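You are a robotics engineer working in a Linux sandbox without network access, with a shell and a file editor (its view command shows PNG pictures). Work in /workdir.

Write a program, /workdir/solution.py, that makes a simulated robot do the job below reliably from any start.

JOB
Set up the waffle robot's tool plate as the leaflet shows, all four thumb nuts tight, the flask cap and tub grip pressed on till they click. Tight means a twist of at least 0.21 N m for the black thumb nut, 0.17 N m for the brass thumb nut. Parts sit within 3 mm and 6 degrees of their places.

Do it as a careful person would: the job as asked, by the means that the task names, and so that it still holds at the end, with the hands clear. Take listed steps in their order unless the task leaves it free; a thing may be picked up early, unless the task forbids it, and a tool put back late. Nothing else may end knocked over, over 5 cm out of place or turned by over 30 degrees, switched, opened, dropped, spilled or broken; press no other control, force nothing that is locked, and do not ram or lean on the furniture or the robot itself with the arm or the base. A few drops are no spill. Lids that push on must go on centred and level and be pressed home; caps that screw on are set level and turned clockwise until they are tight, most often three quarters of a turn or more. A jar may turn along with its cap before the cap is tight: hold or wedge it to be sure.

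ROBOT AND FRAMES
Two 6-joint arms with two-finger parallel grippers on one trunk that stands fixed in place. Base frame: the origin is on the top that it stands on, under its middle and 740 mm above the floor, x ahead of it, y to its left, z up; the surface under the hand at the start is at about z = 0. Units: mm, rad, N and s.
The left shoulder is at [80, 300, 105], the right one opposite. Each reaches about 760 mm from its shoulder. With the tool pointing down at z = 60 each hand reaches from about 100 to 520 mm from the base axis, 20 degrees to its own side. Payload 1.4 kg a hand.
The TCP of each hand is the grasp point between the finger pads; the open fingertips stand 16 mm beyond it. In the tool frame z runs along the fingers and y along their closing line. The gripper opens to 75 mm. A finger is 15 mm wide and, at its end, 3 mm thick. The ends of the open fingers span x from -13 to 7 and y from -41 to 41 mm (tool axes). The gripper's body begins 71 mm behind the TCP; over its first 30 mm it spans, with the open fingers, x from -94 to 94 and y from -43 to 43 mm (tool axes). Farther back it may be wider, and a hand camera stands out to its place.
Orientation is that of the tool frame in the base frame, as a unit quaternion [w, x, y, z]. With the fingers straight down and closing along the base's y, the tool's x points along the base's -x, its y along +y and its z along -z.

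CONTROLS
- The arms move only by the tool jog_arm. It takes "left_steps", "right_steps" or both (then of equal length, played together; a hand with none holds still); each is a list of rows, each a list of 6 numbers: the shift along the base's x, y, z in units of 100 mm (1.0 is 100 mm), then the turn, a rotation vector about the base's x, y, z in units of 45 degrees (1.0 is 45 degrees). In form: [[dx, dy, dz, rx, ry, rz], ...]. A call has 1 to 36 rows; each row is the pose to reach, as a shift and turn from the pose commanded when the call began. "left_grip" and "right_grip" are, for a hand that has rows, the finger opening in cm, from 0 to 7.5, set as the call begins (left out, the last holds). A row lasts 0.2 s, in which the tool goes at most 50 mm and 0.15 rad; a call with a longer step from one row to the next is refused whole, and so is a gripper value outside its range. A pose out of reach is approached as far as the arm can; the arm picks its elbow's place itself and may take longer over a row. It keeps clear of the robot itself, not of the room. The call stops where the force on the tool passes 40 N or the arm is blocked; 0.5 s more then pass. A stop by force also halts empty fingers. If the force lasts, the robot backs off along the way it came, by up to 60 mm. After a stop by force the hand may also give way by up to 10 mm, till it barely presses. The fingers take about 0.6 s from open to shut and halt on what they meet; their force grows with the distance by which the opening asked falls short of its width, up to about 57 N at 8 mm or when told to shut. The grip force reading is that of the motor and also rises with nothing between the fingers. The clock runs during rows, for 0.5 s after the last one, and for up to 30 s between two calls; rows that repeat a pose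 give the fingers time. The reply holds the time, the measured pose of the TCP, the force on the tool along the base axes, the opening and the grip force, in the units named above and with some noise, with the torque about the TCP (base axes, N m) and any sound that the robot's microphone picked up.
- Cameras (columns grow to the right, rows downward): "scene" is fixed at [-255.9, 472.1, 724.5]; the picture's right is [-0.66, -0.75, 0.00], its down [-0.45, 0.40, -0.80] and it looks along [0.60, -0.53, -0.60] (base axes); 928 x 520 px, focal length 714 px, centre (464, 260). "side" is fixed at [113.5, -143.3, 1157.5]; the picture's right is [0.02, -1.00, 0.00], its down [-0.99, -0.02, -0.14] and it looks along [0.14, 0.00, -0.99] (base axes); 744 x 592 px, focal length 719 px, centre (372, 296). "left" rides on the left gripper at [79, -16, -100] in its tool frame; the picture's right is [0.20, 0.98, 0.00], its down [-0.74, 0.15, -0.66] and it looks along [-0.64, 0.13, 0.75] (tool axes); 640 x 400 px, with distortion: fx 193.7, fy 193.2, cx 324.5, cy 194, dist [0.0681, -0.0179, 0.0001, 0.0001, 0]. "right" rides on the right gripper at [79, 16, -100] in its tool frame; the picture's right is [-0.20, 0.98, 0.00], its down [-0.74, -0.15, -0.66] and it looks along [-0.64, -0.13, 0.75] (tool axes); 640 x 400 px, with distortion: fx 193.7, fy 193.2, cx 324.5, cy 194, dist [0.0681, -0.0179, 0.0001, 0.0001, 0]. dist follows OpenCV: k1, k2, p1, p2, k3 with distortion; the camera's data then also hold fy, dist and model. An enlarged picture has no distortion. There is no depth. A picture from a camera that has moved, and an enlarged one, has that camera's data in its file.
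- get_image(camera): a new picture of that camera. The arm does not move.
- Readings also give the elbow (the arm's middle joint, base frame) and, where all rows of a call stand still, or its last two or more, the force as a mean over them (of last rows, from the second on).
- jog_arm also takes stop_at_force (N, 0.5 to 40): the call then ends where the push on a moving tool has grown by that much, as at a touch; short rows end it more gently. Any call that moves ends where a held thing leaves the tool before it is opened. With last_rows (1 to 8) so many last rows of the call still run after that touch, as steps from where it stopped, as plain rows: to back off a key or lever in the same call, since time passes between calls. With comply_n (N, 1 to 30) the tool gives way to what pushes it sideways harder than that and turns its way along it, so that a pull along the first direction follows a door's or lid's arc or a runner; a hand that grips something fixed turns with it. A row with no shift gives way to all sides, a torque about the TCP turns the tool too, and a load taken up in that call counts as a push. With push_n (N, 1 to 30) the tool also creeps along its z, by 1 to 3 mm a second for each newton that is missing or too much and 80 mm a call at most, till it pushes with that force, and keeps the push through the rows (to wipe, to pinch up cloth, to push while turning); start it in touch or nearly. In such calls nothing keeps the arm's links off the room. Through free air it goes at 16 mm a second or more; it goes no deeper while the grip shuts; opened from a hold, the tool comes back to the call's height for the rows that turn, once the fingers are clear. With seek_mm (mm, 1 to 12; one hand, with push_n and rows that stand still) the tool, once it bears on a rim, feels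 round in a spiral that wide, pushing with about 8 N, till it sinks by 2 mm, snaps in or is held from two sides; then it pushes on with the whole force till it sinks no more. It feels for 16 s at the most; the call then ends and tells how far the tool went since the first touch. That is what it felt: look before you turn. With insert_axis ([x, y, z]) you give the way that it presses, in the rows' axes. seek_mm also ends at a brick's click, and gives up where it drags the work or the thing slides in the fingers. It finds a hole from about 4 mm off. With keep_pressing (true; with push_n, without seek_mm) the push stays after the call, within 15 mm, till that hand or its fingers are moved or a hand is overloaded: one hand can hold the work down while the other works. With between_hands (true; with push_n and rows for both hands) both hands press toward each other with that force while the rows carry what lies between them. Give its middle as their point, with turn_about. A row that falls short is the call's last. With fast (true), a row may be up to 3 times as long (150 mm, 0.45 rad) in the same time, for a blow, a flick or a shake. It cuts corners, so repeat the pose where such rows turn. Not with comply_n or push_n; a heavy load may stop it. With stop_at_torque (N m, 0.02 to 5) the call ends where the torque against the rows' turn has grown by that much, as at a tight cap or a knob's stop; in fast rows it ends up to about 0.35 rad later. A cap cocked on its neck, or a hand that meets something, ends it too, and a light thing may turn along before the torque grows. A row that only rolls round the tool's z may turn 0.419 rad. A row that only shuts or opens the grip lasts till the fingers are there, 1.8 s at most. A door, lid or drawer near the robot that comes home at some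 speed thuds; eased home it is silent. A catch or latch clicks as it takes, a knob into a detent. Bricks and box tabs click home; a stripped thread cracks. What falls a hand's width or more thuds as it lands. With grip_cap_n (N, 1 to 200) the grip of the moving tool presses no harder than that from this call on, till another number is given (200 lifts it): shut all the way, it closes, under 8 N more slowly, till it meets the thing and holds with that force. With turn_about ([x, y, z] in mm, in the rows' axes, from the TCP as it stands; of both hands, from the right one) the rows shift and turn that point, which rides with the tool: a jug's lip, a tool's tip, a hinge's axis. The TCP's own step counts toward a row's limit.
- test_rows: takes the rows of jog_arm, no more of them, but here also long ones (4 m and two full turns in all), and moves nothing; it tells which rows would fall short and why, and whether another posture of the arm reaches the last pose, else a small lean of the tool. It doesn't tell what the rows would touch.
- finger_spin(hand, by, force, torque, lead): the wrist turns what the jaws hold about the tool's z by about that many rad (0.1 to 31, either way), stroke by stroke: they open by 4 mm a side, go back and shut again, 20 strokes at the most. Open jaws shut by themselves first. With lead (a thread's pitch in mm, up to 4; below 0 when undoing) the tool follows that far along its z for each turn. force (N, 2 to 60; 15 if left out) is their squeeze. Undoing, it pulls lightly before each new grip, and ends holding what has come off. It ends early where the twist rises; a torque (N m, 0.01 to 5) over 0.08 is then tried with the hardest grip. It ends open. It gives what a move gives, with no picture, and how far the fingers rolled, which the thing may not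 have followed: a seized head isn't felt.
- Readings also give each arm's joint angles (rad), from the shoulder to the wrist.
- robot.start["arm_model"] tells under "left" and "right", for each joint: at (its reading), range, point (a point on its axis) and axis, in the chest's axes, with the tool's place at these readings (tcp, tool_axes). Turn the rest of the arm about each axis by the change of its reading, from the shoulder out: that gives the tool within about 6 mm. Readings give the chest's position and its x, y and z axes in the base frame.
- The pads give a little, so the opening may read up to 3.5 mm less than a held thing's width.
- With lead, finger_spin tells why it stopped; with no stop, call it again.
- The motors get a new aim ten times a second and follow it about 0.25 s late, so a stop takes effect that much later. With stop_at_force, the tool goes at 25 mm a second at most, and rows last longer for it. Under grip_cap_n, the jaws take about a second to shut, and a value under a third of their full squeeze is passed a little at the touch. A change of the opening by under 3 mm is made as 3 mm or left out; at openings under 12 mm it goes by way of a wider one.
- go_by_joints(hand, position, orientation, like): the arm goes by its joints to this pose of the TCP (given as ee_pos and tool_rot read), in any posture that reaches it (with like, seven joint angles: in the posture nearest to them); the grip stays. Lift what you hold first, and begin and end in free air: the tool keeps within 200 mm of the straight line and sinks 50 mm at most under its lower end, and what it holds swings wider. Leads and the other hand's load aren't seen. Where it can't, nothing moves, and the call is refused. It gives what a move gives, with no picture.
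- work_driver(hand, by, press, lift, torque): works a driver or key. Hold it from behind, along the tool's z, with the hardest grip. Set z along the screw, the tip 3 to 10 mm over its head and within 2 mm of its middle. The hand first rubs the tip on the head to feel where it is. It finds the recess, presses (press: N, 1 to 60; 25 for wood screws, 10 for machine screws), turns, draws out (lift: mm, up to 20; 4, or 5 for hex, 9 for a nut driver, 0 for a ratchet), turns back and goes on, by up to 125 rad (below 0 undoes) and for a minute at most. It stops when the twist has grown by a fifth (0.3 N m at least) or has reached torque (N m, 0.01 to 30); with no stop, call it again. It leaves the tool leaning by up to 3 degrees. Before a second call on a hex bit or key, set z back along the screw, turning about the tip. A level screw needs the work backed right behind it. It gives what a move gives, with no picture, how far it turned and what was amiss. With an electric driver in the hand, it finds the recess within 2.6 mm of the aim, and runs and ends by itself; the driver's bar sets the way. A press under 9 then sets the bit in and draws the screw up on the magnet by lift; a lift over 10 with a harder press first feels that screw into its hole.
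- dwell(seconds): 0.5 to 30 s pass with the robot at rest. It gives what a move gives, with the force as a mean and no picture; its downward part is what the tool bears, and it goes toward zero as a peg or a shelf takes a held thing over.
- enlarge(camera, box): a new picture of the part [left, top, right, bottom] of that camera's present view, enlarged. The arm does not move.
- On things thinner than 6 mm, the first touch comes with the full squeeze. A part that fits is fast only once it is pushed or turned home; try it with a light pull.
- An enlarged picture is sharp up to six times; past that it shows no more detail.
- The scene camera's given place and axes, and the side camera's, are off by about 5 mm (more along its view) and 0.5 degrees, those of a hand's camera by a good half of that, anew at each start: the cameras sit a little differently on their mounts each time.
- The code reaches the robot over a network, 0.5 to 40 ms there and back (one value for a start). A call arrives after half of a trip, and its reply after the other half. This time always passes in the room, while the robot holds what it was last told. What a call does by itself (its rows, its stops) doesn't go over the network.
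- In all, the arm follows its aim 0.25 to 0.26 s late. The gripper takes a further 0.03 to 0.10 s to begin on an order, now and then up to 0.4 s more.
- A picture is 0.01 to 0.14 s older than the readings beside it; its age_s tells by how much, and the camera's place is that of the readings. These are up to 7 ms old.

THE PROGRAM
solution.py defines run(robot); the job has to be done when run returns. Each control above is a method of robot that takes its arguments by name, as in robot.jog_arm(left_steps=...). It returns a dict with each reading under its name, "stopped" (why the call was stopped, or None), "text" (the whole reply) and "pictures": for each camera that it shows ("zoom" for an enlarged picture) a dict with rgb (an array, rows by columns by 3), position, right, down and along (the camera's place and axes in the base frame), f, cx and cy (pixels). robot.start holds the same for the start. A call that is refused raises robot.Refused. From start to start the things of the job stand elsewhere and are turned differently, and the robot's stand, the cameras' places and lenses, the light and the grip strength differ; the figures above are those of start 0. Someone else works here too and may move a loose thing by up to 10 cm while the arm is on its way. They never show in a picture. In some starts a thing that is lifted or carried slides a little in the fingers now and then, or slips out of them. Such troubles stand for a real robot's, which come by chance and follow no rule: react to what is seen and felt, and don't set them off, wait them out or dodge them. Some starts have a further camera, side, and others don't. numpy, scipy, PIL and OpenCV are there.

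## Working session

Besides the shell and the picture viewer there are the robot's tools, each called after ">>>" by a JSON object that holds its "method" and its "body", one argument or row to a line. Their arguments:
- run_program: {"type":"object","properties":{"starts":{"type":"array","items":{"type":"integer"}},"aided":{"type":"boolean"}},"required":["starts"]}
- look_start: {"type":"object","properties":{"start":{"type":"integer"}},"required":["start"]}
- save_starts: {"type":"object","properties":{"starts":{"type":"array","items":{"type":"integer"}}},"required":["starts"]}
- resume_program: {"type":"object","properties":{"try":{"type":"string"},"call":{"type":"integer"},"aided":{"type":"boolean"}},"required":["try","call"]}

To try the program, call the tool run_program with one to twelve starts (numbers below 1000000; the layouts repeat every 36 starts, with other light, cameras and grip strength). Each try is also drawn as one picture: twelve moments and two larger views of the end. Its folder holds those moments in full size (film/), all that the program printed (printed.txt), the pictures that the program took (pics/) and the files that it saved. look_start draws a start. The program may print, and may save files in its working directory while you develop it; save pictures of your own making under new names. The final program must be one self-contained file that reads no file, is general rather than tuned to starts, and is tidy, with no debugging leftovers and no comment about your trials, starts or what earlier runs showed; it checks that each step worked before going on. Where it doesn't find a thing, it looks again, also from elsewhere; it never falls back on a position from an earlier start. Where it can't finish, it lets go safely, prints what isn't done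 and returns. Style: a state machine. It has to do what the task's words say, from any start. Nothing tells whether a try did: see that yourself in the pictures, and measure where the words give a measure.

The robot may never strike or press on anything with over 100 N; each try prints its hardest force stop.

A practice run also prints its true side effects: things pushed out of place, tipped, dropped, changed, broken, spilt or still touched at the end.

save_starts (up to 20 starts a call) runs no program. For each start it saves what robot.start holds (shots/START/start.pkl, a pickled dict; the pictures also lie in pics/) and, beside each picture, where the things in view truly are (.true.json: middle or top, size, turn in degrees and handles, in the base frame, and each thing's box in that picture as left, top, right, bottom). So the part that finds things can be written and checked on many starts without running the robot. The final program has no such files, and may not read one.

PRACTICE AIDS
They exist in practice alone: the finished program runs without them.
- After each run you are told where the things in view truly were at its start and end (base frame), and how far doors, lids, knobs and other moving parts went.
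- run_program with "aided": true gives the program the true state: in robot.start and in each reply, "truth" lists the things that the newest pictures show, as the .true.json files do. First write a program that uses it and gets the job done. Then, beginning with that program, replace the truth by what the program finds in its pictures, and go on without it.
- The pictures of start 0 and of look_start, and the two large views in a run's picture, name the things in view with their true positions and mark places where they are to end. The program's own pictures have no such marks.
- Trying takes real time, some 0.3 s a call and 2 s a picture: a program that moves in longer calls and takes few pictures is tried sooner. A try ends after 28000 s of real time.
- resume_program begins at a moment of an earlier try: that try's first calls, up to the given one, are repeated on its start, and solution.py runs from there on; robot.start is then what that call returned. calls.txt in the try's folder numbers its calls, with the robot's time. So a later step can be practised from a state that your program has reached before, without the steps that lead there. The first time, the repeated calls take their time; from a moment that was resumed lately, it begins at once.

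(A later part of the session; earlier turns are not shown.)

```bash
cd /workdir; cat src/h_planner.py; cat src/f_world2.py
```

```text
from g_hunt import *

# ----------------------------------------------------------------------------------- planner


@dataclass
class Move:
    """One pick and the placing that follows it."""
    hand: str
    grasp: np.ndarray  # the tool's pose in the part's frame
    centre: np.ndarray
    width: float
    twin: np.ndarray  # the symmetry by which the part is taken
    skew: float  # by how much the fingers meet it askew
    target: np.ndarray  # where the part is set down; for a final move, the symmetry at its goal
    final: bool


def skewed(tools, centres, skew):
    """Tool poses turned about upright axes through the centres (columns)."""
    turned = turn(Z, skew) @ tools
    turned[..., 3:] += centres - turn(Z, skew) @ centres
    return turned


def approach_opening(width, skew=0.0):
    return np.minimum(width + 14 + 50 * abs(skew), OPEN)


def release_opening(width):
    return width + 5


class Grasps:
    """All the ways to hold one kind of part."""

    def __init__(self, kind):
        self.kind, rows = kind, []
        for pinch, side, angle, less in itertools.product(kind.pinches, (1, -1), range(0, 360, 10),
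                                                          (0, 2, 4)):
            closing = pinch.axis * side
            along = rot(closing * angle * DEG) @ (Y if closing[2] else -Z)
            origin = pinch.centre + along * (pinch.depth - less - FINGER_PROFILE[0, 0])
            if side > 0 or kind.folds == 1 or closing[2]:
                rows.append((frame(np.c_[np.cross(closing, along), closing, along], origin),
                             (*pinch.centre, 1), pinch.width, pinch.cost + 0.3 * less))
        self.tools, self.centres, self.widths, self.costs = map(np.array, zip(*rows))
        self._clear = {}

    def clear_of_part(self, pose):
        """Which grasps come from above and past the part itself, as it lies at a pose."""
        key = (self.kind.ups @ pose[2, :3]).argmax()
        if key not in self._clear:
            level = frame(self.kind.levelled(pose)[:3, :3], (0, 0, 100))
            tools, terrain = level @ self.tools, Terrain([(self.kind.shape, level)], room=False)
            clear = (tools[:, 2, 2] < -np.cos(62 * DEG)) & (abs(tools[:, 2, 1]) < 0.5)
            for openings in (approach_opening(self.widths), self.widths + 8):
                clear[clear] = terrain.admits(tools[clear], openings[clear])
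            self._clear[key] = clear
        return self._clear[key]

    def rate(self, world, terrain, poses, rise, openings, spare=1.5 * DEG, skew=0.0):
        """What it costs each hand to use each grasp at each pose: [pose, hand, grasp]."""
        costs = np.full((len(poses), 2, len(self.tools)), np.inf)
        at, grasp = np.nonzero([self.clear_of_part(pose) for pose in poses])
        tools = skewed(poses[at] @ self.tools[grasp], poses[at] @ self.centres[grasp, :, None], skew)
        tilt = np.arccos(np.clip(-tools[:, 2, 2], -1, 1))
        own = self.costs[grasp] + 2.5 * tilt ** 2 + 0.3 * tilt
        spares = np.array([np.minimum(*(world.solve(hand, shift(z=height) @ tools)[1]
                                        for height in (0, rise))) for hand in SIDES])
        palms = tools[:, :2] @ (-44, 0, -70, 1)
        inner = np.array([norm(palms - shoulder(hand)[:2]) for hand in SIDES])
        usable = (spares > spare) & (tilt < 65 * DEG)
        for hand, pose in world.shunned:
            alike = (tools[:, :3, :3] * pose[:3, :3]).sum((1, 2)) > 1 + 2 * np.cos(15 * DEG)
            usable[list(SIDES).index(hand)] &= ~alike | (norm(tools[:, :3, 3] - pose[:3, 3]) > 12)
        tried = usable.any(0)
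        tried[tried] = terrain.admits(tools[tried], openings[grasp[tried]])
        for i in range(2):
            good = usable[i] & tried
            strain = 2 * np.exp(-spares[i, good] / (4 * DEG)) + 4 * ramp(inner[i, good], 190, 130)
            costs[at[good], i, grasp[good]] = own[good] + strain
        return costs


def stopovers(world, kind, rests, terrain, count=120):
    """Free places on the table or the plate where a part can be set down and taken anew."""
    random = np.random.default_rng(0)
    points = outline_points(kind.shape)
    for rest in rests:
        wanted = count if kind.folds or abs(rest[2, 2]) < 0.9 else count // 8
        draws = random.uniform((130, -480, -np.pi), (480, 480, np.pi), (12 * wanted, 3))
        draws[::2, 1] /= 3
        draws = draws[abs(draws[:, 1] - world.named('plate')[0].local[1, 3]) < 520]
        middle = apply(rest, kind.shape.middle)
        poses = np.array([shift(x, y) @ turn(Z, yaw) @ shift(*-middle[:2]) @ rest for x, y, yaw in draws])
        floor = terrain.under(terrain.bare, poses, points)[1].min(1)
        ceiling = terrain.under(terrain.broad, poses, points)[1].max(1)
        poses[:, 2, 3] += floor
        yield from poses[(ceiling - floor < 1) & ((floor < 1) | (abs(floor - PLATE_TOP) < 1))][:wanted]


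def toppling(kind, pose):
    """A pose a little nearer to upside down, from which a part falls onto its side by itself."""
    leant = about(apply(pose, kind.shape.middle), np.r_[0, 0, 0, 12 * DEG * np.cross(Z, pose[:3, 2])]) @ pose
    return shift(z=lowest(kind.shape, pose) - lowest(kind.shape, leant)) @ leant


REGRASP_COST = 5.0


def rate_picks(world, body, grasps, terrain):
    """What it costs to take a body [twin, hand, grasp], and by how much askew that has to be."""
    twins, skew = body.local @ body.kind.symmetries, 0.0
    picks = grasps.rate(world, terrain, twins, 10, approach_opening(grasps.widths))
    if not np.isfinite(picks).any():
        around = terrain.including(body)
        for skew in np.array([10, -10, 20, -20, 30, -30, 40, -40]) * DEG:
            picks = grasps.rate(world, around, twins, 5, approach_opening(grasps.widths, skew), 0.5 * DEG, skew)
            if np.isfinite(picks).any():
                break
    return picks, skew


def rate_stays(world, grasps, terrain, stops):
    """Each stopover in all its symmetries, and what it costs to leave a part or take it there."""
    turned = (np.reshape(stops, (-1, 1, 4, 4)) @ grasps.kind.symmetries).reshape(-1, 4, 4)
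    return turned, grasps.rate(world, terrain, turned, 15, approach_opening(grasps.widths), 4 * DEG)


def cheapest_move(grasps, picks, skew, targets, placings, finals=0):
    """The best pick and placing with one grasp, or None. So many of the first targets are final."""
    totals = picks + placings.min(0, initial=np.inf)
    if not np.isfinite(totals).any():
        return None
    twin, hand, grasp = np.unravel_index(totals.argmin(), totals.shape)
    target = placings[:, hand, grasp].argmin()
    return Move(list(SIDES)[hand], grasps.tools[grasp], grasps.centres[grasp], grasps.widths[grasp],
                grasps.kind.symmetries[twin], skew, targets[target], target < finals)


def plan_move(world, body, grasps, step, goal, but=()):
    """The first move of the cheapest way to bring a body to its goal, or None."""
    kind, terrain = body.kind, terrain_of(world, but=[body, *but])
    twins, (picks, skew) = kind.symmetries, rate_picks(world, body, grasps, terrain)
    ends = grasps.rate(world, terrain, goal @ twins, step.travel + 8, release_opening(grasps.widths),
                       3 * DEG)
    tilt = np.arccos(np.clip(-grasps.tools[:, 2, 2], -1, 1))
    ends += (30 if step.clicks else 6) * tilt ** 2
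    targets, placings = twins, ends
    if not np.isfinite(picks).any() or not np.isfinite(ends).any():
        return None
    if skew or (picks.min(0) + ends.min(0)).min() > picks.min() + ends.min() + REGRASP_COST:
        way = kind.rest_index(body.local)
        rests = [rest for i, rest in enumerate(kind.rests) if i == way or rest[2, 2] > (0.9, -0.5)[way > 0]]
        stops = np.array(list(stopovers(world, kind, rests, terrain)))
        turned, takes = rate_stays(world, grasps, terrain, stops)
        stays = takes
        if body.local[2, 2] < -0.8:
            turned, stays = rate_stays(world, grasps, terrain, [toppling(kind, stop) for stop in stops])
        targets = np.r_[targets, turned]
        for _ in range(3):
            onward = (takes + placings.min(0)).reshape(len(stops), -1).min(1) + REGRASP_COST
            onward += 0.05 * stops[:, 2, 3]
            placings = np.r_[ends, stays + np.repeat(onward, len(twins))[:, None, None]]
        if skew:
            placings[:len(twins)] = np.inf
    return cheapest_move(grasps, picks, skew, targets, placings, len(twins))


def plan_aside(world, body, grasps):
    """A move that sets a body down on the table, well away from where it lies and from the rest."""
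    kind, terrain = body.kind, terrain_of(world, but=[body])
    stops = np.array(list(stopovers(world, kind, [kind.rests[kind.rest_index(body.local)]], terrain)))
    middles = stops @ (*kind.shape.middle, 1)
    others = np.array([apply(other.local, other.kind.shape.middle) for other in world.found()])
    crowding = ramp(norm((middles[:, None, :3] - others)[..., :2]).min(1), 130, 50)
    free = (world.floor(middles[:, :3]) == 0) & (norm(middles[:, :2] - body.local[:2, 3]) > 130)
    turned, stays = rate_stays(world, grasps, terrain, stops[free])
    stays += 6 * np.repeat(crowding[free], len(kind.symmetries))[:, None, None]
    return cheapest_move(grasps, *rate_picks(world, body, grasps, terrain), turned, stays)


def in_the_way(world, body, grasps, step, goal):
    """The loose parts that keep a body from being taken or from being set in its place."""
    ends = np.vstack([apply(pose, outline_points(body.kind.shape)[::10]) for pose in (body.local, goal)])
    gaps = {other: norm((apply(other.local, np.vstack(other.kind.shape.solids))[:, None] - ends)[..., :2]).min()
            for other in world.loose_parts() if other.local is not None and other is not body}
    near = sorted((other for other in gaps if gaps[other] < 120), key=gaps.get)[:4]
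    for count in range(1, len(near) + 1):
        if plan_move(world, body, grasps, step, goal, near[:count]):
            return near[:count][::-1]
    return []


FORK = 10.0  # the opening with which a part is pushed
FORKS = grid(range(-30, 31, 10), range(-40, 41, 10), (0, 180)) * DEG  # the tool's lean, cant and roll


def forks_behind(body, terrain, bearing):
    """Tool poses from which the fingers, a little open, push a part along a bearing."""
    kind, tips, ahead = body.kind, fingers_at(FORK), rot(Z * bearing) @ X
    middle = apply(body.local, Z * np.mean(kind.core[2:]))
    tools = np.array([shift(*middle) @ turn(Z, bearing) @ turn(Y, lean) @ turn(X, cant) @ turn(Z, roll)
                      @ FINGERS_DOWN @ shift(z=-8) for lean, cant, roll in FORKS])
    tools[:, 2, 3] += lowest(kind.shape, body.local) + 3 - terrain.under(terrain.bare, tools, tips)[0].min(1)
    for _ in range(int(kind.shape.radius + 10)):
        tools[terrain.gap(terrain.narrow, shift(*3 * ahead) @ tools, tips) < 1.2, :3, 3] -= 2 * ahead
    return tools


def plan_shoves(world, body, grasps):
    """Ways to push a part to where it can be gripped, the best first: hand, tool's poses and shift."""
    kind, openings, shoves = body.kind, np.full(len(FORKS), FORK), []
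    everything, others = terrain_of(world), terrain_of(world, but=[body])

    def free_at(tools, terrain):
        spares = [world.solve(hand, np.array([tools, shift(z=15) @ tools]))[1].min(0) for hand in SIDES]
        return terrain.admits(tools, openings) & (np.array(spares) > 2 * DEG)

    for bearing in np.arange(0, 360, 15) * DEG:
        tools, ahead = forks_behind(body, everything, bearing), rot(Z * bearing) @ X
        behind = np.logical_and.accumulate([free_at(shift(*-back * ahead) @ tools, everything)
                                            for back in range(0, 181, 15)])[::3]
        for length in range(10, 101, 10):
            there = shift(*(length - 6) * ahead) @ body.local
            behind &= free_at(shift(*length * ahead) @ tools, others)
            if not behind.any() or abs(others.gap(others.bare, there, outline_points(kind.shape))) > 2:
                break
            if length in (40, 70, 100):
                cost = length / 40 + grasps.rate(world, others, there @ kind.symmetries, 15,
                                                 approach_opening(grasps.widths)).min()
                for back, hand, fork in np.argwhere(behind & np.isfinite(cost)):
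                    poses = [shift(*s * ahead) @ tools[fork] for s in np.linspace(-45 * back, length, 12)]
                    shoves.append((cost - back / 10 + 4 * norm(FORKS[fork, :2]) ** 2,
                                   list(SIDES)[hand], np.array(poses), length * ahead))
    return [shove[1:] for shove in sorted(shoves, key=lambda shove: shove[0])]


def plan_stroke(world, body, seat):
    """The hand, and the tool's poses on a nut, for the longest clockwise stroke on it."""
    pinch = body.kind.pinches[0]
    grasp = shift(z=pinch.centre[2] - pinch.depth + FINGER_PROFILE[0, 0] + 0.5) @ FINGERS_DOWN
    grasps = np.array([turn(Z, -angle * DEG) @ grasp for angle in range(0, 720, 5)])
    tools = shift(*seat) @ grasps
    free = terrain_of(world, but=[body]).admits(tools, np.full(len(tools), pinch.width + 12))
    strokes = []
    for hand in SIDES:
        good = free & (np.minimum(*(world.solve(hand, shift(z=z) @ tools)[1] for z in (0, 25))) > 5 * DEG)
        for fits, run in itertools.groupby(range(len(tools)), good.__getitem__):
            strokes.append((hand, grasps[list(run) if fits else []]))
    return max(strokes, key=lambda stroke: len(stroke[1]))


def raised(world, hand, tools, heights):
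    """Tool poses lifted by each of the heights and leant outward as far as the arm needs it.

    Gives the poses, their joint readings and whether they are in reach, as [pose, height].
    """
    outward = unit((tools[:, :3, 3] - shoulder(hand)) * (1, 1, 0))
    leans = np.cross(outward, Z)[:, None] * (np.arange(0, 70, 2) * DEG)[:, None]
    turns = Rotation.from_rotvec(leans.reshape(-1, 3)).as_matrix().reshape(len(tools), 1, -1, 3, 3)
    poses = np.tile(tools[:, None, None], (1, len(heights), turns.shape[2], 1, 1))
    poses[..., :3, :3] = turns @ poses[..., :3, :3]
    poses[..., 2, 3] += np.array(heights)[:, None]
    joints, spare = world.solve(hand, poses)
    good = spare >= np.clip(world.solve(hand, tools)[1], 0, 1.5 * DEG)[:, None, None] - 1e-6
    first = (*np.indices(good.shape[:2]), np.where(good.any(2), good.argmax(2), spare.argmax(2)))
    return poses[first], joints[first], good.any(2)


def plan_lookouts(world, point, used):
    """Hands and their joint readings by how well they show a point, away from the eyes already used."""
    arms, wrists = ((-25, 12), (-10, 5), (5, -5), (20, -20), (35, -42)), ((0, 0), (20, -90), (-20, 90))
    postures = [(hand, posture(hand, (yaw, *arm, pitch, *wrist))) for hand, yaw, arm, pitch, wrist
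                in itertools.product(SIDES, range(-80, 91, 10), arms, (-6, -25), wrists)]
    tools = np.array([tool_pose(hand, joints) for hand, joints in postures])
    cameras = tools @ np.array([camera_mount(hand) for hand, _ in postures])
    eyes = cameras[:, :3, 3]
    seen = np.einsum('nab,na->nb', cameras[:, :3, :3], point - eyes)
    costs = 250 * norm(unit(seen) - unit(np.array([0, -0.2, 1]))) + abs(norm(seen) - 260)
    costs += 250 * sum(ramp(norm(eyes - eye), 170, 40) for eye in used)
    heights = np.maximum(terrain_of(world).broad, 100)
    costs[Terrain.gap(heights, tools, np.r_[BODY_POINTS, fingers_at(OPEN)]) < 30] = np.inf
    return [postures[i] for i in np.argsort(costs) if np.isfinite(costs[i])]


def plan_way(world, hand, goal, opening, floor=0.0):
    """Joint readings that take the hand and its load over everything to the goal readings."""
    start = world.joints[hand]
    line = np.linspace(start, goal, int(max(abs(goal - start) * (30, 30, 25, 20, 20, 11))) + 2)
    tools = np.array([world.tool(hand, joints) for joints in line])
    loads = [apply(body.local, outline_points(body.kind.shape)) for body in world.found() if body.hand == hand]
    points = np.vstack([BODY_POINTS, fingers_at(opening)[::3], *loads])
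    poses, joints, in_reach = raised(world, hand, tools, np.arange(0, 330, 10))
    joints += (line - world.solve(hand, tools)[0])[:, None]
    terrain = terrain_of(world)
    floor = max(floor, PLATE_TOP, min(tallest(world.missing()), 140))
    blocked = terrain.gap(np.maximum(terrain.broad, floor), poses, points) < 14
    levels = np.arange(blocked.shape[1])
    needs = np.minimum((blocked * (levels + 1)).max(1), (in_reach * levels).max(1))
    index = np.arange(len(line))
    chosen = (needs - np.maximum(abs(index[:, None] - index) - 1, 0)).max(1)
    chosen = np.minimum(chosen, (in_reach * levels).max(1))
    return np.r_[joints[0, :chosen[0]], joints[index, chosen], joints[-1, :chosen[-1]][::-1]]
from f_world import *

# ----------------------------------------------------------------------------------- terrain

FINGER_PROFILE = np.array([(15.8, -6, 2.7), (0, -20, 5.5), (-12, -30, 7.6), (-24, -40, 12.5),
                           (-33, -50, 16), (-54, -60, 25)])  # z, back edge, thickness


def finger_points():
    """Points on a finger whose pad is at y = 0."""
    levels = np.r_[np.arange(15.8, -13, -4.0), np.arange(-18, -55, -6.0)]
    back, thick = (np.interp(-levels, -FINGER_PROFILE[:, 0], FINGER_PROFILE[:, i]) for i in (1, 2))
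    points = [(x, y, z) for z, rear, out in zip(levels, back, thick)
              for x, y in ((6, 0), (6, out), (-4, out), ((rear - 4) / 2, out), (rear, out / 2), (rear, 0))]
    return np.array(points + [(1, 0, 15.8), (1, 2.7, 15.8)])


FINGER_POINTS = finger_points()
BODY_POINTS = np.vstack([
    grid(np.linspace(-93, 8, 7), np.linspace(-48, 48, 7), [-62]),
    grid([-93], np.linspace(-42, 42, 7), [-49]), grid([-72], np.linspace(-42, 42, 7), [-44]),
    grid([25, 45, 65], [-20, 0, 20], [-100]), grid([76, 92], np.linspace(-32, 32, 5), [-95]),
    grid([104], np.linspace(-32, 32, 5), [-115]),
    [(-44 + r * np.cos(a), r * np.sin(a), z) for a in np.arange(16) * np.pi / 8
     for r, z in ((45, -100), (95, -140))]])


def fingers_at(opening):
    points = FINGER_POINTS + Y * opening / 2
    return np.r_[points, points * (1, -1, 1)]


def outline_points(shape):
    """Points on a shape that stand for it when its way is checked."""
    return np.vstack([shape.creases[::4, :3], shape.flanks[::2, :3], shape.wires[::2, :3], *shape.solids])


class Terrain:
    """The height of everything on the table, widened by a narrow and by a broad margin."""
    CORNER, SIZE = np.array([-400.0, -1000.0]), (1300, 2000)

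    def __init__(self, things, room=True):
        self.things = things
        heights = np.zeros(self.SIZE, np.float32)
        if room:
            heights[int(770 - self.CORNER[0]):] = 600
            for x, y, radius, height in ((0, 0, 58, 75), (-25, 0, 45, 600), (60, 300, 52, 190),
                                         (60, -300, 52, 190)):
                cv2.circle(heights, self._cells(np.array([x, y]))[::-1].tolist(), radius, height, -1)
            for side in (1, -1):
                (x0, y0), (x1, y1) = self._cells(np.array([(15, 300 * side - 105), (105, 300 * side + 105)]))
                np.maximum(heights[x0:x1, y0:y1], 14, out=heights[x0:x1, y0:y1])
        for shape, pose in things:
            for corners, planes in zip(shape.solids, shape.planes):
                self._add(heights, apply(pose, corners), planes @ inv(pose))
        self.bare = heights
        self.narrow, self.broad = (
            cv2.dilate(heights, cv2.getStructuringElement(cv2.MORPH_ELLIPSE, (size, size)))
            for size in (5, 19))

    def including(self, body):
        return Terrain([*self.things, (body.kind.shape, body.local)])

    @classmethod
    def _cells(cls, points):
        cells = (points[..., :2] + (0.5 - cls.CORNER).astype(np.float32)).astype(np.int32)
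        return np.clip(cells, 0, np.array(cls.SIZE, np.int32) - 1)

    def _add(self, heights, corners, planes):
        cells = self._cells(corners)
        low, high = cells.min(0), cells.max(0) + 1
        inside = np.zeros(high - low, np.uint8)
        cv2.fillConvexPoly(inside, cv2.convexHull(cells[:, ::-1] - low[::-1]), 1)
        x, y = (np.arange(a, b) + offset for a, b, offset in zip(low, high, self.CORNER))
        top = np.full(inside.shape, corners[:, 2].max())
        for a, b, c, d in planes[planes[:, 2] > 0.3]:
            top = np.minimum(top, -(a * x[:, None] + b * y + d) / c)
        patch = heights[low[0]:high[0], low[1]:high[1]]
        np.maximum(patch, top * inside, out=patch, casting='unsafe')

    @classmethod
    def under(cls, heights, poses, points):
        """Points that ride with each of the poses: their own heights and those beneath them."""
        placed = (np.c_[points, np.ones(len(points))].astype(np.float32)
                  @ np.swapaxes(poses[..., :3, :], -1, -2).astype(np.float32))
        cells = cls._cells(placed)
        return placed[..., 2], heights[cells[..., 0], cells[..., 1]]

    @classmethod
    def gap(cls, heights, poses, points):
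        return np.subtract(*cls.under(heights, poses, points)).min(-1)

    def admits(self, tools, openings):
        """Whether the hand can come straight down to these poses."""
        free = self.gap(self.broad, tools, BODY_POINTS) > 4
        for opening in np.unique(openings):
            chosen = free & (openings == opening)
            free[chosen] = self.gap(self.narrow, tools[chosen], fingers_at(opening)) > 1.1
        return free


def tallest(bodies):
    return max((np.vstack(body.kind.shape.solids)[:, 2].max() for body in bodies), default=0.0)


def terrain_of(world, but=()):
    return Terrain([(body.kind.shape, body.local) for body in world.found()
                    if not body.hand and body not in but])
```

```bash
cd /workdir; cat src/i_rig.py
```

```text
from h_planner import *

# --------------------------------------------------------------------------------------- rig

ROW_UNITS = np.repeat([100.0, np.pi / 4], 3)
DEAD_BANDS = np.array([0.05, 0.12, 0.1, 0.15, 0.19, 0.26]) * DEG
PARK = (-60, -8, -18, -8, 0, 0)


class Slipped(Exception):
    """The load has left the fingers."""


class Blocked(Exception):
    """A move through what should be free air was stopped."""


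def distorted(picture, rays):
    """The pixels of a camera at which rays (x / z and y / z) arrive."""
    k1, k2 = picture.get('dist', (0, 0))[:2]
    square = np.minimum((rays ** 2).sum(-1, keepdims=True), 3.5)
    return rays * (1 + k1 * square + k2 * square ** 2) * picture['f'] + (picture['cx'], picture['cy'])


def spaced(start, poses, fast):
    """The poses, with more between any two that lie too far apart for one row."""
    result = []
    for before, pose in zip([start, *poses], poses):
        twist = twist_between(before, pose)
        count = int(max(norm(twist[:3]) / 48, norm(twist[3:]) / 0.145) / (3 if fast else 1)) + 1
        result += [nudged(before, twist * (i + 1) / count) for i in range(count)]
    return result


def rows_from(start, poses):
    """The rows of a call that leads from the commanded pose through these poses."""
    rows = np.array([twist_between(start, pose) for pose in poses])
    for before, row in zip(rows, rows[1:]):
        if row[3:] @ before[3:] < -4:
            row[3:] -= 2 * np.pi * unit(row[3:])
    return (rows / ROW_UNITS).tolist()


class Servo:
    """Leads an arm's commands so that its soft, sticky joints end at the readings asked for.

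    Each joint trails its command by a sag and, along its way, by a dead band. Both are learnt.
    """

    def __init__(self, hand, pose):
        self.hand, self.command, self.ways = hand, pose, np.zeros(6)
        self.trails = np.c_[np.zeros(6), DEAD_BANDS]
        self.cov = np.array([np.diag([0.3 * DEG, 0.4 * band]) ** 2 for band in DEAD_BANDS])

    def lead(self, start, rows):
        """The poses to command for rows of joint readings."""
        poses = []
        for before, joints in zip([start, *rows], rows):
            self.ways = np.clip(self.ways + (joints - before) / (0.06 * DEG), -1, 1)
            self.cov[:, 0, 0] += (0.012 * DEG) ** 2 + (0.3 * DEG) ** 2 * norm(joints - before)
            poses.append(tool_pose(self.hand, joints + self.trails[:, 0] + self.trails[:, 1] * self.ways))
        return poses

    def learn(self, joints):
        """Takes in the readings at the end of a move through free air."""
        shares = np.c_[np.ones(6), self.ways]
        misses = solve_joints(self.hand, self.command)[0] - joints - (shares * self.trails).sum(1)
        shared = np.einsum('jab,jb->ja', self.cov, shares)
        gains = shared / ((shared * shares).sum(1, keepdims=True) + (0.07 * DEG) ** 2)
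        self.trails += gains * misses[:, None]
        self.trails[:, 1] = np.clip(self.trails[:, 1], 0, 3 * DEAD_BANDS)
        self.cov -= gains[:, :, None] * shared[:, None]

    def restart(self, pose):
        """After a stop, the robot goes on from its measured pose."""
        self.command, self.ways = pose, np.zeros(6)
        self.cov[:, 0, 0] += (0.2 * DEG) ** 2


class Rig:
    """The robot's arms and cameras, kept in step with the world."""

    def __init__(self, robot):
        self.robot, self.reply, self.lenses = robot, robot.start, robot.start['pictures']
        self.fixed_cameras = [camera for camera in self.lenses if camera not in SIDES]
        self.servos = {hand: Servo(hand, read_pose(robot.start, hand)) for hand in SIDES}
        self.camera_shifts = {hand: [] for hand in SIDES}
        self.world = World(self.fixed_cameras, {hand: self.readings(hand) for hand in SIDES})
        self.fingers_seen, self.parked, self.clicked = set(), set(), False
        self.moving, self.goal = None, np.eye(4)  # the hand that moved last, and where it was bound

    def gap(self, hand):
        return self.reply[hand + '_finger_gap']

    def readings(self, hand):
        return solve_joints(hand, read_pose(self.reply, hand))[0]

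    def load(self, hand):
        return next((body for body in self.world.found() if body.hand == hand), None)

    def note(self, reply):
        """Takes in the readings and sounds of a reply."""
        self.reply = reply
        heard = reply['text'].partition('heard:')[2]
        self.clicked |= 'click' in heard or 'snap' in heard
        for hand in SIDES:
            self.world.follow(hand, self.readings(hand))

    def play(self, hand, rows, touching=False, opening=None, **options):
        """Takes an arm through rows of joint readings. Tells whether it got to their end."""
        self.moving = hand
        self.parked.discard(hand)
        servo, start = self.servos[hand], self.world.joints[hand]
        commands = spaced(servo.command, servo.lead(start, rows), options.get('fast'))
        if opening is not None:
            options[hand + '_grip'] = float(opening) / 10
            commands.insert(0, servo.command)
        for call in np.array_split(commands, (len(commands) + 35) // 36):
            options[hand + '_steps'] = rows_from(servo.command, call)
            self.note(self.robot.jog_arm(**options))
            servo.command, load = call[-1], self.load(hand)
            stopped = self.reply['stopped'] or 'out of reach' in self.reply['text']
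            if stopped:
                servo.restart(read_pose(self.reply, hand))
            if load and self.gap(hand) < load.width - 6:
                raise Slipped
            if stopped and touching:
                return False
            if stopped:
                if not self.reply['stopped']:
                    self.retreat(hand, np.array([start, *rows]))
                raise Blocked
        if not touching:
            servo.learn(self.readings(hand))
        return True

    def retreat(self, hand, rows):
        """Goes back along rows that the arm could not follow to their end."""
        self.play(hand, rows[:max(norm(rows - self.world.joints[hand]).argmin(), 1)][::-1], True)

    def follow(self, hand, way, stride, sweep, **options):
        """Goes through a list of joint readings in rows of at most so many mm and rad."""
        way = np.r_[[self.world.joints[hand]], way]
        fine = np.vstack([np.linspace(start, end, int(abs(end - start).max() / 0.04) + 1, endpoint=False)
                          for start, end in zip(way, way[1:])] + [way[-1]])
        poses = [tool_pose(hand, joints) for joints in fine]
        twists = np.array([twist_between(*pair) for pair in zip(poses, poses[1:])])
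        marks = np.r_[0, np.cumsum(np.maximum(norm(twists[:, :3]) / stride, norm(twists[:, 3:]) / sweep))]
        paces = np.ones(int(marks[-1]) + 1)
        if marks[-1] > 3 and stride > 15:
            paces = np.r_[0.3, 0.6, paces[2:], 0.6, 0.35, 0.15]
        rows = np.array([np.interp(np.cumsum(paces) / paces.sum() * marks[-1], marks, joint)
                         for joint in fine.T]).T
        return self.play(hand, rows, **options)

    def trace(self, hand, poses, stride=8, sweep=0.08, **options):
        """Takes the tool through true poses that lie close together."""
        return self.follow(hand, [self.world.readings_for(hand, pose) for pose in poses], stride, sweep,
                           **options)

    def glide(self, hand, pose, stride=8, **options):
        return self.trace(hand, [pose], stride, **options)

    def settle(self, hand, pose, within):
        """Glides to a true pose and works off what the joints' friction leaves."""
        for _ in range(3):
            self.glide(hand, pose)
            error = twist_between(self.world.tool(hand), pose)
            if norm(error[:2]) < within and abs(error[2]) < 1.5 and norm(error[3:]) < 1.5 * within * DEG:
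                break

    def rise(self, hand, height, **options):
        """Takes the tool straight up, leaning it where the arm needs that."""
        heights = np.linspace(0, height, int(height / 8) + 2)[1:]
        self.trace(hand, raised(self.world, hand, self.world.tool(hand)[None], heights)[0][0], **options)

    def make_room(self, hand):
        for other in SIDES:
            if other != hand:
                self.park(other)

    def can_swing(self, hand, joints, *onward):
        """Asks the robot whether it has room for the way to new joint readings, and on to more."""
        self.make_room(hand)
        way = plan_way(self.world, hand, joints, OPEN, tallest(self.world.loose_parts()))
        way = [*way[np.linspace(0, len(way) - 1, 34 - len(onward)).astype(int)], *onward]
        rows = rows_from(self.servos[hand].command, [tool_pose(hand, each) for each in way])
        return 'would meet' not in self.robot.test_rows(**{hand + '_steps': rows})['text']

    def reaches(self, hand, pose, *onward):
        """Whether the robot has room for the tool to come down to a true pose, and on to more."""
        down = raised(self.world, hand, pose[None], [30, 15, 0])[1][0]
        return self.can_swing(hand, *down, *(self.world.readings_for(hand, each) for each in onward))

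    def look_out(self, point, used=()):
        """Takes a hand to a good view of a point. Tells which hand."""
        for hand, joints in plan_lookouts(self.world, point, used)[:30]:
            if self.can_swing(hand, joints):
                self.swing(hand, joints)
                return hand
        raise Blocked

    def swing(self, hand, joints, floor=0.0):
        """Takes an arm over everything to new joint readings, with the other arm out of the way."""
        self.make_room(hand)
        way = plan_way(self.world, hand, joints, self.gap(hand), floor)
        self.follow(hand, way, *((22, 0.11) if self.load(hand) else (32, 0.13)))

    def travel(self, hand, pose, above, floor=0.0):
        """Swings to a place straight over a true pose."""
        self.goal = pose
        self.swing(hand, raised(self.world, hand, pose[None], [above])[1][0, 0], floor)

    def descend(self, hand, pose, above):
        """Comes straight down to a place over a true pose."""
        start = max((self.world.tool(hand) - pose)[2, 3], above)
        heights = np.linspace(start, above, int((start - above) / 10) + 2)[1:]
        self.trace(hand, raised(self.world, hand, pose[None], heights)[0][0], 14)

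    def park(self, hand):
        if hand not in self.parked:
            floor = tallest(self.world.loose_parts())
            self.follow(hand, plan_way(self.world, hand, posture(hand, PARK), self.gap(hand), floor), 36, 0.13)
            self.parked.add(hand)

    def open(self, hand, opening):
        self.play(hand, [], True, opening)

    def shut(self, hand, force):
        self.play(hand, [], True, 0, grip_cap_n=force)

    def look(self, camera, points, focal=0.0):
        """A view of some points: one enlarged picture, or several for at least this focal length."""
        lens, world = self.lenses[camera], self.world
        size = np.array(lens['rgb'].shape[1::-1])
        pose = world.tool(camera) @ world.mount(camera) if camera in SIDES else picture_pose(lens)
        local = apply(inv(pose), points)
        rays = local[local[:, 2] > 25, :2] / local[local[:, 2] > 25, 2:]
        rays = rays[(abs(distorted(lens, rays) - size / 2) < size / 2).all(1)]
        if not len(rays):
            return None
        low, high = rays.min(0), rays.max(0)
        span = size / (focal or min(6 * lens['f'], *(size / (high - low + 1e-3))))
        counts = np.ceil((high - low) / span * 1.03 if focal else np.ones(2)).astype(int)
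        whole = self.robot.get_image(camera=camera)['pictures'][camera] if counts.max() > 1 else None
        tiles = []
        for place in grid(*[np.linspace(0, 1, count) if count > 1 else [0.5] for count in counts]):
            start = low + (high - low - span) * place
            if ((rays >= start) & (rays <= start + span)).all(1).any():
                pixels = np.clip(distorted(lens, start + span * grid((0, 1), (0, 1))), 0, size)
                box = [*pixels.min(0).tolist(), *pixels.max(0).tolist()]
                tiles.append(self.robot.enlarge(camera=camera, box=box)['pictures']['zoom'])
        return self._view(camera, stitch(whole, tiles) if whole else tiles[0])

    def _view(self, camera, picture):
        view, world = View(camera, picture), self.world
        if camera in SIDES:
            tool, shifts = view.given @ inv(camera_mount(camera)), self.camera_shifts[camera]
            shifts.append(read_pose(self.reply, camera)[:3, 3] - tool[:3, 3])
            view.joints = solve_joints(camera, shift(*np.median(shifts, 0)) @ tool)[0]
            world.follow(camera, view.joints)
            if camera not in self.fingers_seen and self.gap(camera) > OPEN - 1 and world.observe_fingers(view):
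                self.fingers_seen.add(camera)
            back, half = inv(world.mount(camera)), self.gap(camera) / 2
            view.screens = [(PALM, back), *[(FINGERS[side], back @ shift(y=side * half)) for side in FINGERS]]
        world.aim(view)
        block_robot(view, {hand: world.links(hand) for hand in SIDES})
        return view
```

```bash
cd /workdir; cat src/f_world.py; cat tmp/sm.sh tmp/lg.sh dev/load.py dev/ed.py dev/build.py
```

```text
from e_parts import *

# ------------------------------------------------------------------------------------- world
# The filter's state holds, for each arm, the errors named below, for each fixed camera a twist,
# and for each body a twist about its origin, in the axes of the table or of the hand holding it.

OFFSET, SLOP, FLEX, PLAY, BASE, TIP, MOUNT = (slice(6 * i, 6 * i + 6) for i in range(7))
SLOP_SIZE = np.array([0.13, 0.05, 0.06, 0.08, 0.1, 0.1]) * DEG
SLOP_TRAVEL = np.array([2, 15, 15, 10, 3, 3]) * DEG
ARM_ERRORS = np.r_[np.full(6, 2.5 * DEG), SLOP_SIZE, np.array([0, 0.05, 0.07, 0.15, 0.15, 0]) * DEG,
                   np.array([0, 0, 0, 0.15, 0.15, 0.1]) * DEG, 6, 6, 6, 0.4 * DEG, 0.4 * DEG, 0,
                   0.5, 0.3, 0.7, np.full(3, 0.1 * DEG), 3, 2.5, 3.5, np.full(3, 0.25 * DEG)]
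CAMERA_ERRORS = np.r_[6, 6, 6, np.full(3, 0.6 * DEG)]


def spread(across, up, tilt, yaw):
    """Standard deviations of a twist, from mm and degrees."""
    return np.array([across, across, up, tilt * DEG, tilt * DEG, yaw * DEG])


@dataclass(eq=False)
class Body:
    kind: Kind
    slot: slice
    local: np.ndarray = None  # its pose on the table or in the hand; None while it is not found
    hand: str = None
    width: float = 0.0  # of the place where it is held
    misses: int = 0  # pictures in a row that should have shown it and did not
    loose: bool = False  # it may have moved since it was last seen
    merit: float = 0.0  # how convincing its best sighting was
    sure: bool = False  # a second picture has borne it out
    fitted: bool = False
    clicked: bool = False  # it was heard to snap home
    doubted: bool = False  # it seems to be in its place, but what lies on it says otherwise
    hunted: bool = False  # a search from several sides has put it where it is
    lead: np.ndarray = None  # the pose near which to look for it when it has gone missing
    fell: bool = False  # it went missing from some height, so it may have turned over

    @property
    def bolted(self):
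        return self.fitted and self.kind.name in STUD_X


class World:
    """What is known of the bodies' poses and of the robot's errors."""

    def __init__(self, fixed_cameras, joints):
        sizes = [ARM_ERRORS] * 2 + [CAMERA_ERRORS] * len(fixed_cameras)
        ends = np.cumsum([len(size) for size in sizes]).tolist()
        self.slots = {name: slice(start, end)
                      for name, start, end in zip([*SIDES, *fixed_cameras], [0] + ends, ends)}
        kinds = [kind for kind in KINDS.values() for _ in range(kind.count)]
        self.bodies = [Body(kind, slice(ends[-1] + 6 * i, ends[-1] + 6 * i + 6))
                       for i, kind in enumerate(kinds)]
        self.fingers = {hand: Body(OPEN_FINGERS, slice(-6, None), np.eye(4), hand) for hand in SIDES}
        self.errors = np.zeros(ends[-1])
        self.cov = np.diag(np.r_[np.concatenate(sizes), np.zeros(6 * len(kinds) + 6)] ** 2)
        self.joints = dict(joints)
        self.shunned = []  # hands, and poses that they could not get to

    def named(self, name):
        return [body for body in self.bodies if body.kind.name == name]

    def found(self):
        return [body for body in self.bodies if body.local is not None]

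    def missing(self):
        return [body for body in self.bodies if body.local is None]

    def loose_parts(self):
        return [body for body in self.bodies if not body.kind.fixed and not body.fitted]

    def floor(self, points):
        """The height of the plate or the table at one or many points."""
        plate = self.named('plate')[0].local
        if plate is None:
            return 0 * points[..., 2]
        return PLATE_TOP * (abs(apply(inv(plate), points)[..., :2]) < (175, 100)).all(-1)

    def settled(self, kind, pose):
        """The nearest pose in which a part lies on the table or on the plate."""
        level = kind.levelled(pose)
        return shift(z=self.floor(apply(pose, kind.shape.middle)) - lowest(kind.shape, level)) @ level

    def follow(self, hand, joints):
        """Takes new joint readings; the slop of a joint that has moved is partly forgotten."""
        kept = np.exp(-abs(joints - self.joints[hand]) / SLOP_TRAVEL)
        index = np.arange(len(self.cov))[self.slots[hand]][SLOP]
        self.errors[index] *= kept
        self.cov[index] *= kept[:, None]
        self.cov[:, index] *= kept
        self.cov[index, index] += (1 - kept ** 2) * SLOP_SIZE ** 2
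        self.joints[hand] = joints

    def joint_errors(self, hand, joints):
        errors = self.errors[self.slots[hand]]
        torques = gravity_torques(link_frames(hand, joints + errors[OFFSET]))
        loads = np.array([np.ones(6), np.ones(6), torques, np.tanh(torques / 0.05)])
        return (errors[:24].reshape(4, 6) * loads).sum(0), loads

    def base(self, hand):
        return about(shoulder(hand), self.errors[self.slots[hand]][BASE])

    def tip(self, hand):
        return nudged(np.eye(4), self.errors[self.slots[hand]][TIP])

    def mount(self, hand):
        return nudged(camera_mount(hand), self.errors[self.slots[hand]][MOUNT])

    def links(self, hand, joints=None):
        """The true frames of an arm's links and tool."""
        joints = self.joints[hand] if joints is None else joints
        frames = self.base(hand) @ link_frames(hand, joints + self.joint_errors(hand, joints)[0])
        frames[-1] = frames[-1] @ self.tip(hand)
        return frames

    def tool(self, hand, joints=None):
        return self.links(hand, joints)[-1]

    def solve(self, hand, poses):
        """The joint readings for true tool poses, roughly, and their distance from the limits."""
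        offsets = self.errors[self.slots[hand]][OFFSET]
        return solve_joints(hand, inv(self.base(hand)) @ poses @ inv(self.tip(hand)), offsets)

    def readings_for(self, hand, pose):
        """The joint readings at which the tool truly has this pose."""
        joints = self.solve(hand, pose)[0]
        offsets = self.errors[self.slots[hand]][OFFSET]
        return joints + offsets - self.joint_errors(hand, joints)[0]

    def _tool_rows(self, hand, joints, point):
        """How the state moves a point that rides with the tool."""
        frames = self.links(hand, joints)
        axes = np.einsum('jab,jb->ja', frames[:6, :3, :3], JOINT_AXES)
        by_joint = np.c_[np.cross(axes, point - frames[:6, :3, 3]), axes].T
        rows = np.zeros((6, len(self.cov)))
        own = rows[:, self.slots[hand]]
        own[:, :24] = np.hstack([by_joint * load for load in self.joint_errors(hand, joints)[1]])
        own[:, BASE] = lever(point - shoulder(hand))
        own[:, TIP] = lever(point - frames[-1, :3, 3]) @ both(frames[-1])
        return frames[-1], rows

    def _camera_rows(self, view, point):
        if view.camera not in SIDES:
            pose = nudged(view.given, self.errors[self.slots[view.camera]])
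            rows = np.zeros((6, len(self.cov)))
            rows[:, self.slots[view.camera]] = lever(point - pose[:3, 3])
            return pose, rows
        tool, rows = self._tool_rows(view.camera, view.joints, point)
        pose = tool @ self.mount(view.camera)
        rows[:, self.slots[view.camera]][:, MOUNT] = lever(point - pose[:3, 3]) @ both(tool)
        return pose, rows

    def _body_rows(self, body, point):
        tool, rows = np.eye(4), np.zeros((6, len(self.cov)))
        if body.hand:
            tool, rows = self._tool_rows(body.hand, self.joints[body.hand], point)
        rows[:, body.slot] = lever(point - apply(tool, body.local[:3, 3])) @ both(tool)
        return rows

    def pose(self, body):
        return self.tool(body.hand) @ body.local if body.hand else body.local

    def aim(self, view):
        """Gives a view the best estimate of its camera's pose."""
        view.pose = self._camera_rows(view, np.zeros(3))[0]

    def table_doubt(self, view, point):
        """How uncertain the table's height and slope at a point are, as a camera sees them."""
        rows = self._camera_rows(view, point)[1] * np.array([0, 0, 1, 1, 1, 0])[:, None]
        return rows @ self.cov @ rows.T

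    def _define(self, body, local, rows, deviations):
        """Gives a body a new pose that depends on the state as the rows say."""
        shared = rows @ self.cov
        own = shared @ rows.T + body.kind.doubt(local, deviations)
        self.cov[body.slot], self.cov[:, body.slot] = shared, shared.T
        self.cov[body.slot, body.slot] = own
        body.local, body.misses, body.loose, body.hunted = local, 0, True, False

    def put(self, body, pose, deviations, beside=None):
        """Sets a body on the table, or relative to another body."""
        rows = self._body_rows(beside, pose[:3, 3]) if beside else np.zeros((6, len(self.cov)))
        body.hand = None
        self._define(body, pose, rows, deviations)

    def take(self, body, hand, pose, deviations):
        """Makes a body, which is at this pose, ride with a hand."""
        tool, tool_rows = self._tool_rows(hand, self.joints[hand], pose[:3, 3])
        rows = both(tool).T @ (self._body_rows(body, pose[:3, 3]) - tool_rows)
        body.hand = hand
        body.fell = body.clicked = body.doubted = False
        self._define(body, inv(tool) @ pose, rows, deviations)

    def loosen(self, body, deviations):
        self.cov[body.slot, body.slot] += body.kind.doubt(body.local, deviations)
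        body.loose = True

    def jostle(self, point):
        """Allows for a touch having shifted the parts round a point in their seats."""
        for body in self.found():
            if body.fitted and body.kind.play and norm(body.local[:2, 3] - point[:2]) < 65:
                shifts = spread(0.4, 0.05, 0.2, 0.5) * body.kind.play
                self.cov[body.slot, body.slot] += body.kind.doubt(body.local, shifts)

    def forget(self, body):
        body.lead = self.pose(body)
        body.fell |= body.hand is not None or lowest(body.kind.shape, body.lead) > PLATE_TOP + 2
        body.local, body.hand, body.fitted = None, None, False

    def _correct(self, change):
        self.errors += change[:len(self.errors)]
        for body in self.found():
            body.local = nudged(body.local, change[body.slot])

    def _sight_rows(self, view, body):
        """A body's pose, and how the state moves its middle relative to a camera."""
        pose = self.pose(body)
        middle = apply(pose, body.kind.shape.middle)
        view.pose, camera_rows = self._camera_rows(view, middle)
        return pose, middle, self._body_rows(body, middle) - camera_rows

    def _absorb(self, view, body, fit, gate):
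        """Updates the state with a fit, unless the surprise is beyond the gate."""
        shape, (pose, middle, rows) = body.kind.shape, self._sight_rows(view, body)
        seen = inv(view.pose) @ fit.motion @ pose @ shift(*shape.middle)
        sight = middle - view.eye
        bias = np.diag(np.r_[np.full(3, 0.08), np.full(3, 0.12 / shape.radius)] ** 2)
        bias[:3, :3] += np.outer(sight, sight) * (0.15 / shape.radius) ** 2
        bias *= 1 + 3 / view.scale_at(middle) ** 2
        damping = np.linalg.inv(np.eye(6) + fit.information @ bias)
        information, pull = damping @ fit.information, damping @ fit.pull
        total = np.zeros(len(self.cov))
        for attempt in range(3):
            gap = twist_between(pose @ shift(*shape.middle), view.pose @ seen) + rows @ total
            wanted = pull + information @ gap
            shared = self.cov @ rows.T
            expected = rows @ shared
            gain = np.linalg.inv(np.eye(6) + information @ expected)
            if attempt == 0:
                answer = gain @ wanted
                rest = gap - expected @ answer
                self.surprise = answer @ expected @ answer + rest @ information @ rest + 2 * rest @ pull
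                if self.surprise > gate:
                    return False
            change = shared @ gain @ wanted - total
            self._correct(change)
            total += change
            pose, middle, rows = self._sight_rows(view, body)
            if abs(change[:len(self.errors)]).max() < 0.5:
                break
        self.cov -= shared @ gain @ information @ shared.T
        self.cov = (self.cov + self.cov.T) / 2
        body.misses, body.loose = 0, False
        return True

    def shown_edges(self, view, body, motion=UPRIGHT):
        """The edges of a body that a view shows, or would show after a motion."""
        others = [(other.kind.shape, self.pose(other)) for other in self.found() if other is not body]
        return moved(visible_edges(view, body.kind.shape, motion @ self.pose(body), others), inv(motion))

    def _register(self, view, body, edges):
        """The common motion of the edges of bodies at rest. A surprising one means slop in the arm."""
        _, middle, rows = self._sight_rows(view, body)
        cov = rows @ self.cov @ rows.T
        broad = cov + np.diag(spread(1.2, 0.8, 0.2, 0.2) ** 2)
        fit = refine(view, edges, middle, broad, search(view, edges, middle, broad), (1.5, 1.0))
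        twist = twist_between(shift(*middle), fit.motion @ shift(*middle))
        cov += np.diag(spread(0.2, 0.3, 0.2, 0.2) ** 2)
        surprise = twist @ np.linalg.solve(np.eye(6) + fit.information @ cov, fit.information @ twist)
        if view.camera in SIDES and fit.support > 0.7 and surprise > 12:
            index = np.arange(len(self.cov))[self.slots[view.camera]][SLOP]
            self.cov[index, index] += (2.5 * SLOP_SIZE) ** 2
        return fit.motion if fit.support > 0.6 else None

    def observe(self, view):
        """Refines everything with a picture. Tells how well it showed each body in it."""
        self.aim(view)
        edges = {body: self.shown_edges(view, body) for body in self.found() if body.kind.core}
        in_view = sorted((body for body in edges if len(edges[body]) >= 20),
                         key=lambda body: (body.loose, body.hand is not None, -len(edges[body])))
        first = {body: self.pose(body) for body in in_view}
        settled = [body for body in in_view if not body.loose and not body.hand]
        together = self._register(view, settled[0], np.vstack([edges[body] for body in settled])) \
            if settled else None
        supports = {}
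        for body in in_view:
            now = moved(edges[body], self.pose(body) @ inv(first[body]))
            supports[body] = self._measure(view, body, now, together if body in settled else None)
            if supports[body] >= body.kind.support:
                together = None
        return supports

    def measure(self, view, body, motion=None):
        """Refines everything with one body, which may be known to be seen after a motion."""
        edges = self.shown_edges(view, body)
        return self._measure(view, body, edges, motion) if len(edges) >= 20 else 0.0

    def observe_fingers(self, view):
        """Learns how a camera sits on its hand from the open fingers' outline."""
        body = self.fingers[view.camera]
        pose = self._sight_rows(view, body)[0]
        edges = moved(body.kind.shape.creases[:, :6], pose)
        support = self._measure(view, body, edges[view.shows(edges[:, :3])], None)
        return support >= body.kind.support

    def _jolt(self, body):
        """The covariance of a sudden move: a slide between the fingers, or a push."""
        if body.hand:
            arm = lever(body.local[:3, 3] - 8 * Z)
            return arm @ body.kind.doubt(body.local, np.r_[3.5, 0.8, 3.5, 2 * DEG, 8 * DEG, 2 * DEG]) @ arm.T
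        lying = lowest(body.kind.shape, body.local) < self.floor(body.local[:3, 3]) + 1.5
        return body.kind.doubt(body.local, spread(3, 0.5, 0.5, 4) if lying else spread(2.5, 2, 2.5, 4))

    def _measure(self, view, body, edges, motion):
        """Fits one body. If it is not where it should be, looks whether it has moved a little."""
        (pose, middle, rows), kind = self._sight_rows(view, body), body.kind
        cov = rows @ self.cov @ rows.T + kind.doubt(pose, spread(0.2, 0.2, 0.1, 0.1))
        if motion is None:
            start = search(view, edges, middle, cov)
        else:
            start = twist_between(shift(*middle), motion @ shift(*middle))
        fit = refine(view, edges, middle, cov, start)
        shown = len(edges) / len(kind.shape.edges(apply(inv(pose), view.eye))[0])
        steady = kind.fixed or body.bolted or len(edges) < 40 or shown < 0.3
        clear = steady or fit.support > kind.support + 0.35
        if clear and fit.support >= kind.support and self._absorb(view, body, fit, 30):
            return fit.support
        if not steady:
            jolt = self._jolt(body)
            cov += rows[:, body.slot] @ jolt @ rows[:, body.slot].T
            start = search(view, edges, middle, cov)
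            again = refine(view, edges, middle, cov, start)
            edges = self.shown_edges(view, body, again.motion)
            if len(edges) >= 20:
                again = refine(view, edges, middle, cov, start)
            if not clear and fit.support >= max(kind.support, again.support - 0.1):
                if self._absorb(view, body, fit, 30):
                    return fit.support
            if again.support >= max(kind.support + 0.1, fit.support - 0.02):
                self.cov[body.slot, body.slot] += jolt
                if self._absorb(view, body, again, 60):
                    return again.support
        body.misses += shown > 0.6 and view.scale_at(middle) > 0.7
        return min(fit.support, kind.support - 0.01)
#!/bin/bash
# short summary of a run
/workdir/tmp/lg.sh $1 ${2:-150} | grep -E "^[0-9]+ (APPROACH|SEARCH|SHOVE|CLEAR|LOSE|BACK|PUT|!!|hunt|SURVEY|AUDIT|FINISH|ABANDON|Traceback)" | sed 's/APPROACH //; s/ skew 0//; s/ tilt 0//; s/ -> final//; s/ [0-9]* poses//' | cut -c1-${2:-100}
#!/bin/bash
cat /workdir/runs/$1*/log.txt | cut -c1-${2:-250} | sed 's/jog_ar //' | paste -sd' ' | sed 's/\[[0-9]*|[0-9]*s\] *at/ at/g; s/\[\([0-9]*\)|[0-9]*s\] */\n\1 /g'
import sys,glob
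sys.path[:0]=['/workdir/src','/workdir/dev']
from hooks import *
def load(p):
    u=U(open(glob.glob('/workdir/runs/'+p+'*')[0],'rb'));u.robot=None
    return u.load()[0]
def show(J,names=None):
    P=inv(J.world.named('plate')[0].local)
    for b in J.world.found():
        if (b.fitted or b.hand) and not names or names and b.kind.name in names:
            T=P@J.world.pose(b);print('  %-7s'%b.kind.name,f(T[:3,3]),f(rotvec(T)/DEG))
from data import draw
def pics(run):
    out=[]
    for j in sorted(glob.glob('/workdir/runs/%s/pics/*_zoom.json'%run)):
        d=json.load(open(j));d['file']=j[:-4]+'png';out.append(d)
    return out
def last_view(J,run,hand=None):
    hand=hand or J.hand;p=(read_pose(J.rig.reply,hand)@camera_mount(hand))[:3,3]
    d=min(pics(run),key=lambda d:norm(np.array(d['position'])-p))
    d['rgb']=np.array(Image.open(d['file']).convert('RGB'))
    return J.rig._view(hand,d),d['file']
def overlay(v,items,sc=2,gamma=0.7,rad=10):
    im=(255*(v.rgb/255.)**gamma).astype(np.uint8)
    im=cv2.resize(im,None,fx=sc,fy=sc,interpolation=cv2.INTER_CUBIC)
    for P,c in items:
        u,z=v.project(P)
        for p in u[(z>10)&v.within(u)]: cv2.circle(im,tuple(int(round(x*16)) for x in (p+.5)*sc-.5),rad,c,-1,cv2.LINE_AA,4)
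    return im
def onplane(v,T,px,axis,value):
    "back-project pixel to the plane local[axis]=value"
    e=apply(inv(T),v.eye);d=T[:3,:3].T@v.pose[:3,:3]@np.r_[(np.array(px)-v.centre)/v.focal,1]
    return e+d*(value-e[axis])/d[axis]
def sub(fn,a,b,n=1):
    p='/workdir/src/'+fn;s=open(p).read();assert s.count(a)>=1,(fn,a)
    assert n==0 or s.count(a)==1,('ambiguous',fn,a)
    open(p,'w').write(s.replace(a,b))
def between(fn,a,b,new):
    p='/workdir/src/'+fn;s=open(p).read();i=s.index(a);j=s.index(b,i) if b else len(s)
    open(p,'w').write(s[:i]+new+s[j:])
"""Concatenates src/*.py into one self-contained file."""
import glob,re,sys
parts=[]
for fn in sorted(glob.glob('/workdir/src/[a-z]_*.py')):
    s=open(fn).read()
    s=re.sub(r'^from [a-z]_\w+ import \*\n+','',s)
    parts.append(s.strip('\n'))
out=sys.argv[1] if len(sys.argv)>1 else '/workdir/tmp/built.py'
open(out,'w').write('\n\n\n'.join(parts)+'\n')
print(out,len(open(out).readlines()),'lines')
```

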